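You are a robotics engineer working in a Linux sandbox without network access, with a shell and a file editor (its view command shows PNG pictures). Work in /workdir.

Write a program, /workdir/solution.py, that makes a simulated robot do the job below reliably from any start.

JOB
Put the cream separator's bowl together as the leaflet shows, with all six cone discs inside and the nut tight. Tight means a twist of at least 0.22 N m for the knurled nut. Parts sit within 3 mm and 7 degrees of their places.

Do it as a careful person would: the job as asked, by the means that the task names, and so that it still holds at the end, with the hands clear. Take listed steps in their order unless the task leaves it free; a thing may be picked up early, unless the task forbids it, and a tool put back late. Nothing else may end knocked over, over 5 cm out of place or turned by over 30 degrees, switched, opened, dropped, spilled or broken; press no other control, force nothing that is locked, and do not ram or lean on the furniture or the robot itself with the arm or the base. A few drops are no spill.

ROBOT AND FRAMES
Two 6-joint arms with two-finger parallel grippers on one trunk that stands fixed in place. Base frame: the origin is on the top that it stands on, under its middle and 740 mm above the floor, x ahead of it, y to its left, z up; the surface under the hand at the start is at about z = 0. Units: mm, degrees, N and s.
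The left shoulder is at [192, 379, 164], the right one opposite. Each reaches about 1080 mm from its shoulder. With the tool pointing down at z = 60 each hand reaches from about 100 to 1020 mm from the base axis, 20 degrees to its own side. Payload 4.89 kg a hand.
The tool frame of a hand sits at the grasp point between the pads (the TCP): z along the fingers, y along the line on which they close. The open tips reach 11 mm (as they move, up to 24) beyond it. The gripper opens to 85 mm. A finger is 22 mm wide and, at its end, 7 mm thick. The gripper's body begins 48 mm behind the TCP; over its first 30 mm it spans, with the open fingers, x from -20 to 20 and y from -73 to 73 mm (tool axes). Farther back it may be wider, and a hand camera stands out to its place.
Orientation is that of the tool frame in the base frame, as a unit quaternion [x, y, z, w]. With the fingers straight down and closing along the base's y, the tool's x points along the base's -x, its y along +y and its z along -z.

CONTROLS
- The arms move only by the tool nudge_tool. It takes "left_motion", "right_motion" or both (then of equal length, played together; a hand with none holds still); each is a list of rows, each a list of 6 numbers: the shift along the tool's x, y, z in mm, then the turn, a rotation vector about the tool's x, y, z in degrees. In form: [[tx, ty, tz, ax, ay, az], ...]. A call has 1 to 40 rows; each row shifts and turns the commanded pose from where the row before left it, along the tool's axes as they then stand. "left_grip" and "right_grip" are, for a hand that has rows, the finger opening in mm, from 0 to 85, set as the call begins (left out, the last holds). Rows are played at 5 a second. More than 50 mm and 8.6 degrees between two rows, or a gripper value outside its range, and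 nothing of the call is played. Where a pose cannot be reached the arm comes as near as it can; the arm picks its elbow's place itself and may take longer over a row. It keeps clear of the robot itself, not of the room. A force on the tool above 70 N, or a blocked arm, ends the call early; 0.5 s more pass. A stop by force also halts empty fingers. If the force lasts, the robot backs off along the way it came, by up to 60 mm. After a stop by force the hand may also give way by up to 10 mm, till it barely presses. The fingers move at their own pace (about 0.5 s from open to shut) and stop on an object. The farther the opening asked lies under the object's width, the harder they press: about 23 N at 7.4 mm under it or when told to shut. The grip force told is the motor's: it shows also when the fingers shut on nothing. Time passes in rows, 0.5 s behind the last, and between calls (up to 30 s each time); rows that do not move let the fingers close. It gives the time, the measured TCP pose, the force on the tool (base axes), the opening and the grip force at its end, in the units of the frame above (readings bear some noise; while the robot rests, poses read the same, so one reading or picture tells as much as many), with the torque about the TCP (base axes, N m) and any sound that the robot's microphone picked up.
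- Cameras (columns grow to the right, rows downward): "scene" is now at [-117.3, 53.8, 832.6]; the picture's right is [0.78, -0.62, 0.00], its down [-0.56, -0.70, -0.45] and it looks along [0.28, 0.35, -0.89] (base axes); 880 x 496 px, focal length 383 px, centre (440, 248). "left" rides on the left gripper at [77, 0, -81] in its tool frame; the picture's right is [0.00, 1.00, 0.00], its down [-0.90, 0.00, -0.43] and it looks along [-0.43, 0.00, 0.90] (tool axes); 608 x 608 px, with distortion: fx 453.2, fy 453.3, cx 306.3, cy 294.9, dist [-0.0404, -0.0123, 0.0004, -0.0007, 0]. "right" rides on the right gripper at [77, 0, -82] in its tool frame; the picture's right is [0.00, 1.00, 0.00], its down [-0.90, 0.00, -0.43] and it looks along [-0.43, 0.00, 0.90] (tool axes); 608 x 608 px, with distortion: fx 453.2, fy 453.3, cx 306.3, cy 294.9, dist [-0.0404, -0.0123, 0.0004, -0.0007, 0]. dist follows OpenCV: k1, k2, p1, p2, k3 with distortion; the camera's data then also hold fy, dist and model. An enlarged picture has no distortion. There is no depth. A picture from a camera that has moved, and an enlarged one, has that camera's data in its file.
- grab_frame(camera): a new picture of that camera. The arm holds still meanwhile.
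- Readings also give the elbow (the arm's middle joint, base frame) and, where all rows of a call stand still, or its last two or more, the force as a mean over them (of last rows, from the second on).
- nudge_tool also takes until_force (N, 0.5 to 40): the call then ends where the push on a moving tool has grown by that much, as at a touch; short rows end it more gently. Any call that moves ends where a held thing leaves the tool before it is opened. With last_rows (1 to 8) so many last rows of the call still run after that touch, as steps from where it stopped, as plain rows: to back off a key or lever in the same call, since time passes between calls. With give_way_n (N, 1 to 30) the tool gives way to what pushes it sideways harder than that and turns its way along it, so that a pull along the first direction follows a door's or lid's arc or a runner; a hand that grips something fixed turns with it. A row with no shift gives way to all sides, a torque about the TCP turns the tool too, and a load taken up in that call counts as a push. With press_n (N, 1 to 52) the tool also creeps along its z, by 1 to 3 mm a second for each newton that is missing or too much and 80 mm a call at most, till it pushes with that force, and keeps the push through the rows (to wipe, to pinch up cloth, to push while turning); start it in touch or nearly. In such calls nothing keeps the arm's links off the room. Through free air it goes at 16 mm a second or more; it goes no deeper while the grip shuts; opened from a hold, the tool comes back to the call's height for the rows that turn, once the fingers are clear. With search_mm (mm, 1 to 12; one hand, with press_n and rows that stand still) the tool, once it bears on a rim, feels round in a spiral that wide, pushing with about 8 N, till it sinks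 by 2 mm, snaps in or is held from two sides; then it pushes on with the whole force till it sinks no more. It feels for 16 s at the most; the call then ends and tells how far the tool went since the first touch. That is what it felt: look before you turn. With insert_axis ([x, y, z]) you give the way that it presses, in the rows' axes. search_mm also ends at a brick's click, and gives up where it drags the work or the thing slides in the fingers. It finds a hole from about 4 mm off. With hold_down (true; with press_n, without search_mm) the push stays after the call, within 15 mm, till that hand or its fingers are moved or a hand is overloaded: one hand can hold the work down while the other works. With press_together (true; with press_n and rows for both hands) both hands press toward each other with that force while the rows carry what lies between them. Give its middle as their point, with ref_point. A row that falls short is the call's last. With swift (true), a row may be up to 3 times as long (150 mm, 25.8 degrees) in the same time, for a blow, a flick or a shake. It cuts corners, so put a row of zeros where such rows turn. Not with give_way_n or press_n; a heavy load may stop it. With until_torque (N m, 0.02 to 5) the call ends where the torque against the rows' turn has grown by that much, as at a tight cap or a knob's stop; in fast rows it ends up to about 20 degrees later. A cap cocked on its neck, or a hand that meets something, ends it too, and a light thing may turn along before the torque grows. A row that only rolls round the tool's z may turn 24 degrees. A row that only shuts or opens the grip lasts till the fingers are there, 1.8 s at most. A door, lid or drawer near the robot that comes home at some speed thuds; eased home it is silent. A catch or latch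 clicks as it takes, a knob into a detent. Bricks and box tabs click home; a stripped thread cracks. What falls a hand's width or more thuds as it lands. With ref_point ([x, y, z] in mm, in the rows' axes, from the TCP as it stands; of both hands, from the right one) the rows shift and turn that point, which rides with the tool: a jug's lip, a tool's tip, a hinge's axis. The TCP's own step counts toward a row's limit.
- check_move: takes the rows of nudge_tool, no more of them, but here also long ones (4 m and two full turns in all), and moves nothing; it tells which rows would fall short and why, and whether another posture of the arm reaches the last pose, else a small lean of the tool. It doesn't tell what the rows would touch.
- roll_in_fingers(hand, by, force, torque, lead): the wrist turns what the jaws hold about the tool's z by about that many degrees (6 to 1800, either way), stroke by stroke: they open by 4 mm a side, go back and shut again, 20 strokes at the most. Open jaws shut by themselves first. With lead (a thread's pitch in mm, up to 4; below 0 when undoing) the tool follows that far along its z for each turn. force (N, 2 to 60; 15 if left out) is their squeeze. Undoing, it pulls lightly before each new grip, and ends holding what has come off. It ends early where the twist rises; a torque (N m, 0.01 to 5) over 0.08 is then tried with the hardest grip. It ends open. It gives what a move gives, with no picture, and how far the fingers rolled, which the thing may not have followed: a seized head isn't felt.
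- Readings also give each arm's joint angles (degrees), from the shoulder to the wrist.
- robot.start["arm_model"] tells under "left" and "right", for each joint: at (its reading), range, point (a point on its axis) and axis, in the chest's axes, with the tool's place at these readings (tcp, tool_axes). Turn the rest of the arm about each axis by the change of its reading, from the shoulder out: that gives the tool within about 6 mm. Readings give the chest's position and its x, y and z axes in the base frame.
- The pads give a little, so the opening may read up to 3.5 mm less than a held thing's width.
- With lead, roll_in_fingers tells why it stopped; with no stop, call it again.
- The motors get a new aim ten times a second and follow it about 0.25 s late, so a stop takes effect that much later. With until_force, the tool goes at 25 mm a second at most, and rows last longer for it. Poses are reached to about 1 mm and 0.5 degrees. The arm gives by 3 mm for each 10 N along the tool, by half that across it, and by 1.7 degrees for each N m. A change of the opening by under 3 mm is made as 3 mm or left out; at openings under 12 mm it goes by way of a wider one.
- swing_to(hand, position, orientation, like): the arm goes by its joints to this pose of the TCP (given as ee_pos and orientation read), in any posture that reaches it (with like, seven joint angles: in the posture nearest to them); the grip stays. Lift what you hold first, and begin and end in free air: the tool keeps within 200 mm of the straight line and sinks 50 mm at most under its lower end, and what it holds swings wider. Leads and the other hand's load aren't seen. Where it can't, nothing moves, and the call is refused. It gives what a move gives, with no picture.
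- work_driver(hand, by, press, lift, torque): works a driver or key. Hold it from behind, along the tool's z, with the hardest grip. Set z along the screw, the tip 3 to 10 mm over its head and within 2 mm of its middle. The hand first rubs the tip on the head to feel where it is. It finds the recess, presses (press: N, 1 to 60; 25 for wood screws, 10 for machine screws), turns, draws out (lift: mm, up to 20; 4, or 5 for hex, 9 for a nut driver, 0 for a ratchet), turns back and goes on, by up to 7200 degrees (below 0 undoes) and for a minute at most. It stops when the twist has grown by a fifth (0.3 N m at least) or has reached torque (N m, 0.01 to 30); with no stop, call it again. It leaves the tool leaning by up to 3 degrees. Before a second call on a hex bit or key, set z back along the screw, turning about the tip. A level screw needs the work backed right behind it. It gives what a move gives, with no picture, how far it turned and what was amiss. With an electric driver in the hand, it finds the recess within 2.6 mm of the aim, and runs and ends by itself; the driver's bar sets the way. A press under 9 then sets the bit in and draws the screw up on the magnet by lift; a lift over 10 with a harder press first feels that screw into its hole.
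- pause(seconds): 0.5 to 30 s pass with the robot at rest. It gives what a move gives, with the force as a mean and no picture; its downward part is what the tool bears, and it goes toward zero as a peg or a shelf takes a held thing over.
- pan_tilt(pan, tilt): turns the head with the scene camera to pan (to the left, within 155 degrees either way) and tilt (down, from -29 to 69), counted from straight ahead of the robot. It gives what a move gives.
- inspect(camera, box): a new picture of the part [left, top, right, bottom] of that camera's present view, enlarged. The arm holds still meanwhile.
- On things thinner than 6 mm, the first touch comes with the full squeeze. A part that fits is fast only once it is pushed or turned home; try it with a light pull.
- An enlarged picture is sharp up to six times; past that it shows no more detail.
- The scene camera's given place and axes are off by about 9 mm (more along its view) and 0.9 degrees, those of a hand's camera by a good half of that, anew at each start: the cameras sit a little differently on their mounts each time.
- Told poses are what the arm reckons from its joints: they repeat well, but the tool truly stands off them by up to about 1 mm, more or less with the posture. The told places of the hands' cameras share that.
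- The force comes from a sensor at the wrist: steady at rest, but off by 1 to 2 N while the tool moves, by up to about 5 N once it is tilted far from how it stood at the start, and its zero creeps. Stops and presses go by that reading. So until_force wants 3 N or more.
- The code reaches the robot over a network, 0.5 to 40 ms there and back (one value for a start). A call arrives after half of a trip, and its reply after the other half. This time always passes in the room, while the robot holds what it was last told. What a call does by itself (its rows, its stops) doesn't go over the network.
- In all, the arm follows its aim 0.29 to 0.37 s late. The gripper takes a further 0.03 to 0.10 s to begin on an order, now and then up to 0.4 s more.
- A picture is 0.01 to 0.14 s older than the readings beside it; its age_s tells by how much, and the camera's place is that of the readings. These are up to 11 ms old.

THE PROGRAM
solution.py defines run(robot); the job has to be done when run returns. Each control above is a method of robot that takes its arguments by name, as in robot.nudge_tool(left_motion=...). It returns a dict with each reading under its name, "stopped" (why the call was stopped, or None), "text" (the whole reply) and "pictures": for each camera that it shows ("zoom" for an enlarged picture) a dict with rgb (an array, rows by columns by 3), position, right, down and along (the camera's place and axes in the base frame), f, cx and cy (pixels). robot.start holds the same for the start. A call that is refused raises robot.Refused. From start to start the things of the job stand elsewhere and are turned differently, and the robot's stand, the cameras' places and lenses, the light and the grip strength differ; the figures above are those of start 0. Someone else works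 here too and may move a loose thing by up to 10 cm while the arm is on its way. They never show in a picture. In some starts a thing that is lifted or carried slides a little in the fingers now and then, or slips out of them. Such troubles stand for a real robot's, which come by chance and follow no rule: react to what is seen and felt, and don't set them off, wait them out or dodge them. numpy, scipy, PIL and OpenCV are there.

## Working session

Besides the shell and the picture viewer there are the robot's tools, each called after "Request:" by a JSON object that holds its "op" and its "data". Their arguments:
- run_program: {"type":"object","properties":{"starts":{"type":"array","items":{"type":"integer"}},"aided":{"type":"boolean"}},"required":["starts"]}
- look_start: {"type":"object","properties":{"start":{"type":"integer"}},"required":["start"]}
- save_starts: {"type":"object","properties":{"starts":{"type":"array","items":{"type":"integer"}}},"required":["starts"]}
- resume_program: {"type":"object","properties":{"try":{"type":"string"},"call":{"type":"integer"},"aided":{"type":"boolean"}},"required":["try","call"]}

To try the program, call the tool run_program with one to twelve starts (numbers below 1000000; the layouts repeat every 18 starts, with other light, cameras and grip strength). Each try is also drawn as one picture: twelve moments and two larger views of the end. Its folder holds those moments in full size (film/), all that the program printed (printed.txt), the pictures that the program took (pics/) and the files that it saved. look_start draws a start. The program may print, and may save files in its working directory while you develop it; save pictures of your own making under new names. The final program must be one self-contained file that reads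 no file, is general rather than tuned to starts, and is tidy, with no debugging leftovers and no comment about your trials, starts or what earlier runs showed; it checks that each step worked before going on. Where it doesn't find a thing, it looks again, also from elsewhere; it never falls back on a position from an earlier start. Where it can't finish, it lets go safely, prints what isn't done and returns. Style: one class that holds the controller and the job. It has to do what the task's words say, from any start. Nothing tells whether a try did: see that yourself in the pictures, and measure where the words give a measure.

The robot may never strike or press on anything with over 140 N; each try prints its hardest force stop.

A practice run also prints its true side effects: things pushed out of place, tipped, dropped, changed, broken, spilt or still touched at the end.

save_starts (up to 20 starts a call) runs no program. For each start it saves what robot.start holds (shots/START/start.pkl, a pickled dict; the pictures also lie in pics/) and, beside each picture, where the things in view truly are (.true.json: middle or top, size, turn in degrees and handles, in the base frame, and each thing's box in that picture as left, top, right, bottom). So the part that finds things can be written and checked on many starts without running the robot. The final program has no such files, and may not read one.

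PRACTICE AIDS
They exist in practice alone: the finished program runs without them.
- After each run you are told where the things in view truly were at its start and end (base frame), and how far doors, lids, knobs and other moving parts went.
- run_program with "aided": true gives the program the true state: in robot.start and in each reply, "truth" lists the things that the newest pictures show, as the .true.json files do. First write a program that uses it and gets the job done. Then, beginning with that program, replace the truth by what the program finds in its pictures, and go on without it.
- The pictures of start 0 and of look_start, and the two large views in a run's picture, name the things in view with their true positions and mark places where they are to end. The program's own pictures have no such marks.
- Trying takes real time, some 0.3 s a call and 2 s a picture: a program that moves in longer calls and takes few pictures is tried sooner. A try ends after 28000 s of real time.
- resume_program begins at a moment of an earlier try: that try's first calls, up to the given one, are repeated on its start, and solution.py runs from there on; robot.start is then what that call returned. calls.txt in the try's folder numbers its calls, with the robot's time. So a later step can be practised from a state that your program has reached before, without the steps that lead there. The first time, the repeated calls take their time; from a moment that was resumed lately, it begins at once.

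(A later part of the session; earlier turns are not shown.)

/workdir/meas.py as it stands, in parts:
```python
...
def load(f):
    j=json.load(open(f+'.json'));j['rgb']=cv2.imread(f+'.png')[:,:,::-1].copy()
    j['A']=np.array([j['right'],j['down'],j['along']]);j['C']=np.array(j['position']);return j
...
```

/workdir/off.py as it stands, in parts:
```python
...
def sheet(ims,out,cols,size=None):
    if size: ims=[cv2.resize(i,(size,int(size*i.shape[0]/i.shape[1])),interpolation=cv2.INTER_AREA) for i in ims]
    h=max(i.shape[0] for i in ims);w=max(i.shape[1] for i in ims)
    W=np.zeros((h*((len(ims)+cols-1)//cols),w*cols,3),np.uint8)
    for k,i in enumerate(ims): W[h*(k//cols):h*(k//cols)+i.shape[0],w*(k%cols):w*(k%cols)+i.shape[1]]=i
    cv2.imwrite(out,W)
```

```bash
cd /workdir; ls -la; cat vis.py; cat kin.py; cat dev.py; cat off.py
```

```text
total 76
drwxr-xr-x  7 agent agent  4096 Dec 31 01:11 .
drwxr-xr-x 22 root  root   4096 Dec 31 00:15 ..
drwxr-xr-x  2 agent agent  4096 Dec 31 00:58 __pycache__
-rw-r--r--  1 agent agent  3317 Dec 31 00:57 dev.py
-rw-r--r--  1 agent agent  1597 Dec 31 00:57 exp1.py
-rw-r--r--  1 agent agent   989 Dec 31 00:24 geo.py
-rw-r--r--  1 agent agent  1882 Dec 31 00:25 kin.py
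-rw-r--r--  1 agent agent  2376 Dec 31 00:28 meas.py
-rw-r--r--  1 agent agent   669 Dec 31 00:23 mont.py
-rw-r--r--  1 agent agent   980 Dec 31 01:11 off.py
drwxr-xr-x  2 agent agent  4096 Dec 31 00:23 pics
drwxr-xr-x 16 agent agent  4096 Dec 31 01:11 runs
drwxr-xr-x 20 agent agent  4096 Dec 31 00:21 shots
-rw-r--r--  1 agent agent  1617 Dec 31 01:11 solution.py
drwxr-xr-x  3 agent agent  4096 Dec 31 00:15 start0
-rw-r--r--  1 agent agent 10952 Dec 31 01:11 vis.py
from types import SimpleNamespace as Record

import cv2
import numpy as np
from scipy.spatial.transform import Rotation

# ---------------------------------------------------------------- geometry
UP = np.array([0.0, 0.0, 1.0])


def frame(position=(0, 0, 0), turn=(0, 0, 0)):
    """A 4x4 pose from a position and a rotation vector in degrees."""
    pose = np.eye(4)
    pose[:3, :3] = Rotation.from_rotvec(turn, degrees=True).as_matrix()
    pose[:3, 3] = position
    return pose


def apply(pose, points):
    return points @ pose[:3, :3].T + pose[:3, 3]


def inverse(pose):
    return np.linalg.inv(pose)


def unit(vectors):
    return vectors / (np.linalg.norm(vectors, axis=-1, keepdims=True) + 1e-12)


def wrap(angle, period=360.0):
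    return (angle + period / 2) % period - period / 2


def tip_reach(opening):
    """How far the fingertips stand out beyond the TCP at this opening."""
    return np.sqrt(57.0 ** 2 - (opening / 2 - 5) ** 2) - 32


# ---------------------------------------------------------------- the parts
GRID = 0.25

def shape(section, rims, hexagons=(), limbs=()):
    solid = np.zeros((int(110 / GRID), int(45 / GRID)), np.uint8)
    cv2.fillPoly(solid, [np.round(np.array(section) / GRID).astype(np.int32)], 1)
    return Record(section=np.array(section, float), rims=[section[i] for i in rims], hexagons=list(hexagons),
                  limbs=[(section[i], section[i + 1]) for i in limbs], solid=cv2.erode(solid, np.ones((3, 3), np.uint8)),
                  radius=max(r for r, _ in section), height=max(z for _, z in section))

SHAPES = {
    'base': shape([(0, 0), (43, 0), (43, 14), (33.5, 14), (33.5, 19), (31.3, 24), (5.5, 24), (5.5, 88), (6, 88), (6, 101.5), (5.2, 103), (0, 103)], [2, 3, 5, 10], limbs=[6]),
    'ring': shape([(34, 0), (42, 0), (42, 5), (34, 5)], [0, 1, 2, 3]),
    'carrier': shape([(6.6, 0), (28, 0), (28, 1), (15, 16), (9.3, 16), (9.3, 44), (8, 49), (6.6, 49)], [2, 3, 7], [(8, 49), (9.3, 44)], limbs=[2]),
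    'disc': shape([(27, 0), (30, 0), (30, 2), (16, 19.3), (10.2, 19.3), (10.2, 16), (15, 16)], [1, 2, 3], [(10.1, 19.3)], limbs=[2]),
    'top': shape([(27, 0), (30, 0), (30, 2), (15.5, 19), (14.5, 19), (14.5, 33), (11.7, 33), (11.7, 16)], [1, 2, 5, 6], limbs=[2, 4]),
    'hood': shape([(34.5, 0), (40, 0), (40, 3), (36.5, 3), (36.5, 38), (20, 57), (20, 71), (19, 72), (6.7, 72), (6.7, 67), (18, 56), (34.5, 36)], [2, 3, 4, 5, 7, 8], limbs=[3, 4, 5]),
    'nut': shape([(6.4, 0), (17, 0), (17, 14), (16.3, 15), (6.4, 15)], [1, 3, 4], limbs=[1]),
}


def outline(part, eye, spacing):
    """Points and tangents along a part's edges as seen from eye, all in the part's own frame."""
    points, tangents = [], []
    for radius, height in part.rims:
        angle = np.linspace(0, 2 * np.pi, int(np.clip(4 * np.sqrt(radius * 30) / spacing + 12, 12, 120)), endpoint=False)
        points.append(np.c_[radius * np.cos(angle), radius * np.sin(angle), 0 * angle + height])
        tangents.append(np.c_[-np.sin(angle), np.cos(angle), 0 * angle])
    for apothem, height in part.hexagons:
        angle, along = (grid.ravel() for grid in np.meshgrid(np.radians(np.arange(0, 360, 60)), np.linspace(-0.45, 0.45, 2 + int(6 / spacing))))
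        side = np.c_[-np.sin(angle), np.cos(angle), 0 * angle]
        points.append(apothem * (np.c_[np.cos(angle), np.sin(angle), 0 * angle] + along[:, None] * side) + height * UP)
        tangents.append(side)
    for (r0, z0), (r1, z1) in part.limbs:
        cosine = (r0 + (r1 - r0) / (z1 - z0) * (eye[2] - z0)) / (np.hypot(*eye[:2]) + 1e-9)
        if abs(cosine) < 0.9:
            for angle in np.arctan2(eye[1], eye[0]) + np.arccos(cosine) * np.array([-1, 1]):
                low, high = (np.array([r * np.cos(angle), r * np.sin(angle), z]) for r, z in ((r0, z0), (r1, z1)))
                share = np.linspace(0.15, 0.85, 2 + int((z1 - z0) / spacing / 2))[:, None]
                points.append(low + share * (high - low))
                tangents.append(0 * share + unit(high - low))
    outline.groups = np.concatenate([np.full(len(p), i) for i, p in enumerate(points)])
    return np.vstack(points), np.vstack(tangents)


def in_sight(view, points, solids):
    """Which points the camera sees past the solids (pairs of part and pose) and past its own fingers."""
    eye = view.pose[:3, 3]
    pixels = project(view, points)
    seen = np.all((pixels > 4) & (pixels < np.array(view.image.shape[1::-1]) - 5), axis=1)
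    rays = points[:, None] + unit(eye - points)[:, None] * np.arange(1.0, 130, 0.8)[:, None]
    for part, pose in solids:
        local = apply(inverse(pose), rays)
        column = (np.hypot(local[..., 0], local[..., 1]) / GRID + 0.5).astype(int)
        row = np.floor(local[..., 2] / GRID + 0.5).astype(int)
        rows, columns = part.solid.shape
        seen &= ~((row > 0) & part.solid[row.clip(0, rows - 1), column.clip(0, columns - 1)]).any(axis=1)
    if view.tool is not None:
        rays = apply(inverse(view.tool), eye + unit(points - eye)[:, None] * np.minimum(np.arange(60.0, 150, 2)[:, None], np.linalg.norm(points - eye, axis=1)[:, None, None]))
        across, out, back = abs(rays[..., 0]), abs(rays[..., 1]) - view.opening / 2, tip_reach(view.opening) - rays[..., 2]
        seen &= ~((across < 15) & (back > -3) & (out > -2) & (out < 11 + 0.6 * back)).any(axis=1)
    return seen


def project(view, points):
    local = (points - view.pose[:3, 3]) @ view.pose[:3, :3]
    return local[..., :2] / np.maximum(local[..., 2:], 1e-3) * view.f + view.centre


def edges_in_sight(view, body, pose, others=(), spacing=1.5):
    """The visible edge points of a body (pairs of part and pose within it), with their normals in the picture."""
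    solids = [(part, pose @ place) for part, place in body]
    points, tangents = [], []
    for (part, place), (_, world) in zip(body, solids):
        own_points, own_tangents = outline(part, apply(inverse(world), view.pose[:3, 3]), spacing)
        points.append(apply(place, own_points))
        tangents.append(own_tangents @ place[:3, :3].T)
    points, tangents = np.vstack(points), np.vstack(tangents)
    seen = in_sight(view, apply(pose, points), solids + list(others))
    edges_in_sight.groups = outline.groups[seen] if len(body)==1 else None
    points, tangents = points[seen], tangents[seen]
    along = unit(project(view, apply(pose, points + 0.1 * tangents)) - project(view, apply(pose, points)))
    return points, along[:, ::-1] * [1, -1]


def pixels_per_mm(view, pose):
    return view.f / max((pose[:3, 3] - view.pose[:3, 3]) @ view.pose[:3, 2], 1.0)


def edge_field(view, blur):
    """Per pixel, the direction of the colour edge as a doubled angle, of length near 1 where it is distinct."""
    blur = max(1, round(blur))
    if blur not in view.fields:
        image = cv2.GaussianBlur(view.image, (0, 0), max(0.6, blur / 3))
        gx, gy = cv2.Scharr(image, -1, 1, 0) / 32, cv2.Scharr(image, -1, 0, 1) / 32
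        xx, yy, xy = (cv2.GaussianBlur(g.sum(axis=2), (0, 0), blur) for g in (gx * gx, gy * gy, gx * gy))
        view.fields[blur] = (xx - yy + 2j * xy) / (xx + yy + 6.0 / blur)
    return view.fields[blur]


def match(view, points, normals, poses, tolerance):
    """How well the edge points lie on edges of the picture, for each of the poses."""
    field = edge_field(view, tolerance * pixels_per_mm(view, poses[len(poses) // 2]))
    pixels = np.rint(project(view, points @ poses[:, :3, :3].transpose(0, 2, 1) + poses[:, None, :3, 3])).astype(int)
    found = field[pixels[..., 1].clip(0, field.shape[0] - 1), pixels[..., 0].clip(0, field.shape[1] - 1)]
    return (found * (normals[:, 0] - 1j * normals[:, 1]) ** 2).real.mean(axis=1)


def nearest_edges(view, pixels, normals, reach):
    """For each pixel, the offset along its normal to the likeliest edge, and that edge's contrast."""
    offsets = np.arange(-np.ceil(reach) - 2, np.ceil(reach) + 2.1, 0.5)
    grid = (pixels[:, None] + normals[:, None] * offsets[:, None]).astype(np.float32)
    profile = cv2.remap(view.smooth, grid[..., 0], grid[..., 1], cv2.INTER_LINEAR, borderMode=cv2.BORDER_REPLICATE)
    slope = np.linalg.norm(profile[:, 4:] - profile[:, :-4], axis=2) / 2
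    before, here, after = slope[:, :-2], slope[:, 1:-1], slope[:, 2:]
    peaks = np.where((here >= before) & (here > after), here, 0)
    best = (np.sqrt(peaks.clip(0, 25)) * np.exp(-0.7 * (offsets[3:-3] / reach) ** 2)).argmax(axis=1)
    before, here, after, contrast = (a[np.arange(len(best)), best] for a in (before, here, after, peaks))
    shift = 0.25 * (before - after) / np.minimum(before - 2 * here + after, -1e-6)
    return offsets[3:-3][best] + shift.clip(-0.5, 0.5), contrast


def refine(view, body, pose, free, others=(), reaches=(2.0, 1.2, 0.7, 0.45, 0.45)):
    """Fit the free ones of the body's six pose values to the edges; gives the pose and the share of edges met."""
    nudges = [frame(step[:3], step[3:]) for step in 0.01 * np.eye(6)[list(free)]]
    for reach in reaches:
        if reach >= 1.0 or reach == reaches[0]:
            points, normals = edges_in_sight(view, body, pose, others)
        if len(points) < 25:
            return pose, 0.0
        scale = pixels_per_mm(view, pose)
        pixels = project(view, apply(pose, points))
        offsets, contrast = nearest_edges(view, pixels, normals, max(1.5, reach * scale))
        slopes = np.stack([((project(view, apply(pose @ nudge, points)) - pixels) * normals).sum(axis=1) / 0.01 for nudge in nudges], axis=1)
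        step = np.zeros(len(free))
        for _ in range(4):
            weight = contrast / (contrast + 4) / (1 + ((offsets - slopes @ step) / max(0.6, 0.4 * reach * scale)) ** 2)
            step = np.linalg.solve(slopes.T * weight @ slopes + 0.02 * scale ** 2 * np.eye(len(free)), slopes.T * weight @ offsets)
        change = np.eye(6)[:, list(free)] @ step
        pose = pose @ frame(change[:3], change[3:])
    return pose, float(np.mean((abs(offsets - slopes @ step) < max(0.7, 0.25 * scale)) & (contrast > 2.0)))


def make_view(picture, correction=np.eye(4), mount=None, opening=85.0):
    told = np.eye(4)
    told[:3, :3] = Rotation.from_matrix(np.c_[picture['right'], picture['down'], picture['along']]).as_matrix()
    told[:3, 3] = picture['position']
    image = picture['rgb'].astype(np.float32)
    image *= 90 / max(np.median(image), 40)
    return Record(image=image, smooth=cv2.GaussianBlur(image, (0, 0), 0.8), told=told, pose=told @ correction,
                  f=picture['f'], centre=np.array([picture['cx'], picture['cy']]) - 0.5, fields={},
                  tool=None if mount is None else told @ inverse(mount), opening=opening)


def shifted(pose, half, step):
    offsets = np.arange(-half, half + 0.01, step)
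    poses = np.tile(pose, (len(offsets) ** 2, 1, 1))
    poses[:, :2, 3] += np.stack(np.meshgrid(offsets, offsets), axis=-1).reshape(-1, 2)
    return poses

MOUNT = frame((77, 0, -81.3)) @ frame(turn=(0, -25.5, 0)) @ frame(turn=(0, 0, 90))
import numpy as np
from scipy.spatial.transform import Rotation as Rot
UP=np.array([0,0,1.])
def pose_R(yaw,tilt=0.,roll=0.):
    """yaw: azimuth (deg) in which the hand camera looks; tilt>0 leans so that the camera comes over the TCP"""
    R0=np.diag([-1.,1.,-1.])
    return Rot.from_euler('z',yaw,degrees=True).as_matrix()@R0@Rot.from_euler('y',tilt,degrees=True).as_matrix()@Rot.from_euler('x',roll,degrees=True).as_matrix()
def fk(model,q,chest):
    T=np.eye(4)
    for p,a,q0,qi in zip(model['point'],model['axis'],model['at'],q):
        a=np.array(a,float);p=np.array(p,float)
        if not a.any(): continue
        M=np.eye(4);M[:3,:3]=Rot.from_rotvec(a/np.linalg.norm(a)*np.radians(qi-q0)).as_matrix();M[:3,3]=p-M[:3,:3]@p
        T=T@M
    return T[:3,:3]@np.array(model['tcp'])+T[:3,3]+chest, T[:3,:3]@np.array(model['tool_axes']).T
def ik(hand,p,R):
    s=1. if hand=='right' else -1.
    B=np.array([60,-420*s,164.])
    X,Y,Z=R.T
    W=p-242*Z-B
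    r=np.hypot(W[0],W[1])
    if r<134: return None
    phi=np.arctan2(W[1],W[0])-s*np.arcsin(134/r)
    u=np.array([np.cos(phi),np.sin(phi),0]);n=s*np.cross(UP,u)
    d=-s*np.cross(n,Z);d/=np.linalg.norm(d)
    V=W-100*d
    a,h=V@u,V[2]
    c=(a*a+h*h-425**2-392**2)/(2*425*392)
    if abs(c)>1: return None
    q4=np.arccos(c)
    q2=np.arctan2(a,h)-np.arctan2(392*np.sin(q4),425+392*c)
    q5=q2+q4-np.arctan2(-d[2],d@u)
    q6=np.arccos(Z@n)
    q7=s*np.arctan2(-Y@d*-1,-X@d)
    return np.degrees([s*phi,q2,0,q4,q5,q6,q7])
if __name__=='__main__':
    from geo import load
    d=load(0)
    for h in('left','right'):
        for yaw,t,r in[(0,0,0),(30,0,0),(30,20,0),(-50,20,15)]:
            p=np.array([400,100,50.]);R=pose_R(yaw,t,r)
            q=ik(h,p,R);pp,RR=fk(d['arm_model'][h],q,np.array(d['chest position']))
            print(h,q,pp-p,np.degrees(Rot.from_matrix(RR.T@R).as_rotvec()), R@[77,0,-81])
import numpy as np, time
from scipy.spatial.transform import Rotation as Rot
from kin import *
np.set_printoptions(precision=2,suppress=True,linewidth=200)
class D:
    def __init__(s,robot):
        s.r=robot; s.last=robot.start; s.n=0; s.truth={}
        s.take(robot.start)
    def take(s,r):
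        if 'left_ee_pos' in r: s.last=r
        if 'truth' in r: s.T=r['truth']
        return r
    def things(s,name): return [t for t in s.T if name in t['name']]
    def pose(s,h): return np.array(s.last[h+'_ee_pos'],float),Rot.from_quat(s.last[h+'_orientation']).as_matrix()
    def rows(s,p,R,p1,R1,step=40,turn=8):
        rv=Rot.from_matrix(R.T@R1).as_rotvec()
        n=int(max(1,np.ceil(np.linalg.norm(p1-p)/step),np.ceil(np.degrees(np.linalg.norm(rv))/turn)))
        out=[]
        for i in range(n):
            Ri=R@Rot.from_rotvec(rv*i/n).as_matrix()
            out.append([*(Ri.T@(p1-p)/n),*np.degrees(rv/n)])
        return [[float(x) for x in r] for r in out]
    def go(s,h,p1,R1=None,step=40,turn=8,grip=None,say=True,**kw):
        p,R=s.pose(h); p1=np.array(p1,float)
        if R1 is None: R1=R
        rows=s.rows(p,R,p1,R1,step,turn)
        while rows:
            a={h+'_motion':rows[:40]}; rows=rows[40:]
            if grip is not None: a[h+'_grip']=grip
            r=s.take(s.r.nudge_tool(**a,**kw))
            if r['stopped']: break
        if say: s.say(h,p1,R1,r)
        return r
    def say(s,h,p1,R1,r):
        if getattr(s,'quiet',0): return
        p,R=s.pose(h)
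        x=[l[:70] for l in r["text"].split("\n") if not l.startswith(("left","right","chest","head","time_s","stopped"))]
        print(f"t{r['time_s']} {p} q7={r[h+'_joint angles'][6]} F{r[h+'_force']} Tz{r[h+'_wrist_torque'][2]} w{r[h+'_gripper_width']} g{r[h+'_grip_force']}",(r['stopped'] or '')[:75],x or '')
    def grip(s,h,w,n=1):
        p,R=s.pose(h)
        r=s.take(s.r.nudge_tool(**{h+'_motion':[[0]*6]*n,h+'_grip':w})); s.say(h,p,R,r); return r
    def aim(s,h,target,yaw,tilt,dist,off=0):
        R=pose_R(yaw,tilt); al=R@np.array([-np.sin(np.radians(25.56-off)),0,np.cos(np.radians(25.56-off))])
        return np.array(target)-al*dist-R@[77,0,-81],R
    def zoom(s,h,target,radius):
        p,R=s.pose(h); c=p+R@[77,0,-81]; v=R.T@(np.array(target)-c)
        x,y,z=v[1],v@[-.902,0,-.4315],v@[-.4315,0,.902]
        u,w=306+453*x/z,295+453*y/z; k=max(51,453*radius/z)
        b=[int(max(0,u-k)),int(max(0,w-k)),int(min(608,u+k)),int(min(608,w+k))]
        return s.take(s.r.inspect(camera=h,box=b))
    def jgo(s,h,q1,n=15):
        M=s.r.start['arm_model'];ch=np.array(s.r.start['chest position'])
        q0=np.array(s.last[h+'_joint angles']);p,R=s.pose(h);rows=[]
        for t in np.linspace(0,1,n+1)[1:]:
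            p1,R1=fk(M[h],q0+(np.array(q1)-q0)*t,ch);rows+=s.rows(p,R,p1,R1,49,8.5);p,R=p1,R1
        while rows:
            r=s.take(s.r.nudge_tool(**{h+'_motion':rows[:40]}));rows=rows[40:]
        s.say(h,p,R,r)
    def fine(s,h,p,R=None,**kw):
        s.go(h,p,R,say=False,**kw); return s.go(h,p,R)
    def pic(s,c): return s.take(s.r.grab_frame(camera=c))
    def tell(s,*names):
        for t in s.T:
            if any(n in t['name'] for n in names): print('   T',t['name'],t['centre'],t['yaw'],t['tilt'],t['foot_top_z'])
def ext(w): return 11+np.sqrt(57**2-(37.5-(85-w)/2)**2)-43
import json,glob,cv2,numpy as np
np.set_printoptions(precision=2,suppress=True,linewidth=200)
def loadpic(f):
    f=f[:-4] if f.endswith('.png') else f
    j=json.load(open(f+'.json'));j['rgb']=cv2.imread(f+'.png')[:,:,::-1].copy();return j
def draw(V,view,body,pose,others=(),img=None,col=(0,255,0)):
    if img is None: img=view.image.clip(0,255).astype(np.uint8)[:,:,::-1].copy()
    P,N=V.edges_in_sight(view,body,pose,others)
    for u in V.project(view,V.apply(pose,P)): cv2.circle(img,tuple(np.rint(u*16).astype(int).tolist()),18,col,-1,cv2.LINE_AA,4)
    return img
def sheet(ims,out,cols,size=None):
    if size: ims=[cv2.resize(i,(size,int(size*i.shape[0]/i.shape[1])),interpolation=cv2.INTER_AREA) for i in ims]
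    h=max(i.shape[0] for i in ims);w=max(i.shape[1] for i in ims)
    W=np.zeros((h*((len(ims)+cols-1)//cols),w*cols,3),np.uint8)
    for k,i in enumerate(ims): W[h*(k//cols):h*(k//cols)+i.shape[0],w*(k%cols):w*(k%cols)+i.shape[1]]=i
    cv2.imwrite(out,W)
```

```bash
cd /workdir; cat solution.py; cat geo.py; cat mont.py; ls runs; ls shots/0; ls shots/0/pics
```

```text
import sys,pickle
sys.path.insert(0,'/workdir')
from dev import *
def run(robot):
    d=D(robot);h='right';d.quiet=1
    T={t['name']:t for t in robot.start['truth']}
    T['cone disc']=[x for x in robot.start['truth'] if x['name']=='cone disc'][0]
    q=robot.start['left_joint angles']
    d.jgo('left',[q[0],-12,0,30,18,90,0]); d.jgo('left',[-160,-12,0,30,18,90,0])
    d.go(h,[350,-50,330],pose_R(0))
    out=[]
    for key,name in (('base','separator bowl base'),('ring','sealing ring'),('carrier','disc carrier'),('top','top disc'),('hood','bowl hood'),('nut','knurled nut'),('disc','cone disc')):
        t=T[name];c=np.array(t['centre'])
        for yaw,tilt,z in ((-50,0,140),(0,20,150),(40,-15,145),(90,0,220),(150,0,140),(90,-15,140)):
            if key=='top' and yaw<0: yaw=20
            R=pose_R(yaw,tilt)
            for dist in range(150,400,5):
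                p,R=d.aim(h,c,yaw,tilt,dist)
                if p[2]>z: break
            r=d.go(h,p,R)
            r=d.zoom(h,c,np.hypot(t['size'][0],t['size'][2]*.6)*0.55+8)
            out.append((key,t,r['pictures']['zoom'],d.last))
    d.go(h,[350,-50,250],pose_R(30));p,R=d.pose(h)
    for rows in [[[0]*6]]*4+[[[0.5,0,0,0,0,0]]]*6+[[[-0.5,0,0,0,0,0]]]*6+[[[0]*6]*4]*3:
        d.take(robot.nudge_tool(right_motion=rows));print(R.T@(d.pose(h)[0]-p),end=' ')
    d.go(h,[300,150,500],pose_R(0));robot.pan_tilt(pan=20,tilt=40)
    robot.grab_frame(camera='scene')
    d.go(h,[300,0,600],pose_R(90));robot.pan_tilt(pan=0,tilt=35)
    robot.inspect(camera='scene',box=[290,130,590,330])
    print(d.pose(h))
    pickle.dump(out,open('data.pkl','wb'))
import pickle,numpy as np
np.set_printoptions(precision=1,suppress=True,linewidth=200)
def load(s): return pickle.load(open(f'shots/{s}/start.pkl','rb'))
def back(p,u,v,z=0):
    d=p['along']+(u-p['cx'])/p['f']*p['right']+(v-p['cy'])/p['f']*p['down']
    return p['position']+d*(z-p['position'][2])/d[2]
if __name__=='__main__':
  for s,pts in {3:[(128,306),(715,177),(540,384),(390,145),(700,440)],10:[(178,320),(730,460),(688,180),(330,125),(453,358)],2:[(183,282),(765,468),(745,155),(350,90)],
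              0:[(684,62),(410,55),(333,490),(800,490),(508,415)],1:[(497,42),(290,75),(328,490),(755,420)],14:[(453,77),(222,113),(330,490),(730,390)],17:[(410,38),(207,100),(370,490),(560,490),(640,400)],16:[(520,10),(285,60),(355,490),(750,320)]}.items():
    p=load(s)['pictures']['scene']
    print(s,[back(p,*q)[:2].round().tolist() for q in pts])
  for s in range(18):
    d=load(s); print(s,d['left_joint angles'],d['right_joint angles'])
  m=load(16)['arm_model']['left']; print(m)
import sys
from PIL import Image, ImageDraw
def mont(out,files,cols,scale=1.0,crop=None):
    ims=[Image.open(f).convert('RGB') for f in files]
    if crop: ims=[i.crop(crop) for i in ims]
    ims=[i.resize((int(i.width*scale),int(i.height*scale)),Image.LANCZOS) for i in ims]
    w=max(i.width for i in ims);h=max(i.height for i in ims)
    W=Image.new('RGB',(w*cols,h*((len(ims)+cols-1)//cols)))
    for k,i in enumerate(ims):
        ImageDraw.Draw(i).text((3,3),files[k].split('/')[-1][:-4],fill=(255,255,0))
        W.paste(i,(w*(k%cols),h*(k//cols)))
    W.save(out)
if __name__=='__main__':
    mont(sys.argv[1],sys.argv[4:],int(sys.argv[2]),float(sys.argv[3]))
002_start1
003_start3
004_start3
005_start17
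005_start2
006_start10
007_start10
008_start10
009_start10
010_start10
011_start28
012_start28
013_start28
013_start46
pics
start.pkl
000_left.json
000_left.png
000_left.true.json
000_right.json
000_right.png
000_right.true.json
000_scene.json
000_scene.png
000_scene.true.json
```

```bash
cd /workdir; cat > t1.py <<'E'
import pickle,numpy as np,cv2
from off import *
for s in (28,46):
    D=pickle.load(open(f'runs/013_start{s}/data.pkl','rb'))
    sheet([d[2]['rgb'][:,:,::-1] for d in D],f'pics/data{s}.png',6,260)
print(D[0][1]); print({k:v for k,v in D[0][2].items() if k!='rgb'}); print({k:v for k,v in D[0][3].items() if k not in('pictures','truth','text')})
E
python3 t1.py
```

```text
{'name': 'separator bowl base', 'centre': [273.0, 19.0, 52.0], 'size': [86.0, 86.0, 103.0], 'yaw': 5.0, 'tilt': 0, 'foot_top_z': [0.0, 103.0]}
{'position': array([220.7,  80.7, 223.7]), 'right': array([ 0.76,  0.65, -0.01]), 'down': array([ 0.58, -0.69,  0.43]), 'along': array([ 0.28, -0.34, -0.9 ]), 'f': 859.2, 'cx': 297.3, 'cy': 308.7, 'age_s': 0.048}
{'stopped': None, 'time_s': 13.6, 'left_ee_pos': [-19.1, 590.0, 710.2], 'left_orientation': [0.985, -0.173, 0.001, -0.003], 'left_force': [0.2, 0.3, -0.2], 'left_wrist_torque': [-0.06, 0.03, 0.01], 'left_gripper_width': 85.1, 'left_grip_force': 0.1, 'left_joint angles': [-161.4, -12.3, 0.0, 30.1, 17.7, 89.6, -1.3], 'left_elbow': [148.2, 398.2, 579.0], 'right_ee_pos': [269.5, 21.8, 142.2], 'right_orientation': [0.421, 0.907, -0.005, 0.0], 'right_force': [-0.3, 0.1, -0.6], 'right_wrist_torque': [-0.01, -0.04, -0.01], 'right_gripper_width': 85.1, 'right_grip_force': 0.0, 'right_joint angles': [48.8, 5.0, 0.0, 116.1, 120.5, 90.2, 98.7], 'right_elbow': [79.1, -387.9, 587.1], "right joints allow a turn about the tool's z of": [70.0, -270.0], 'chest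 position': [0.0, -0.1, 164.0], 'chest axes': [[1.0, 0.0, 0.0], [0.0, 1.0, 0.0], [0.0, 0.0, 1.0]], 'head pan, tilt': [8.6, 66.6]}
```

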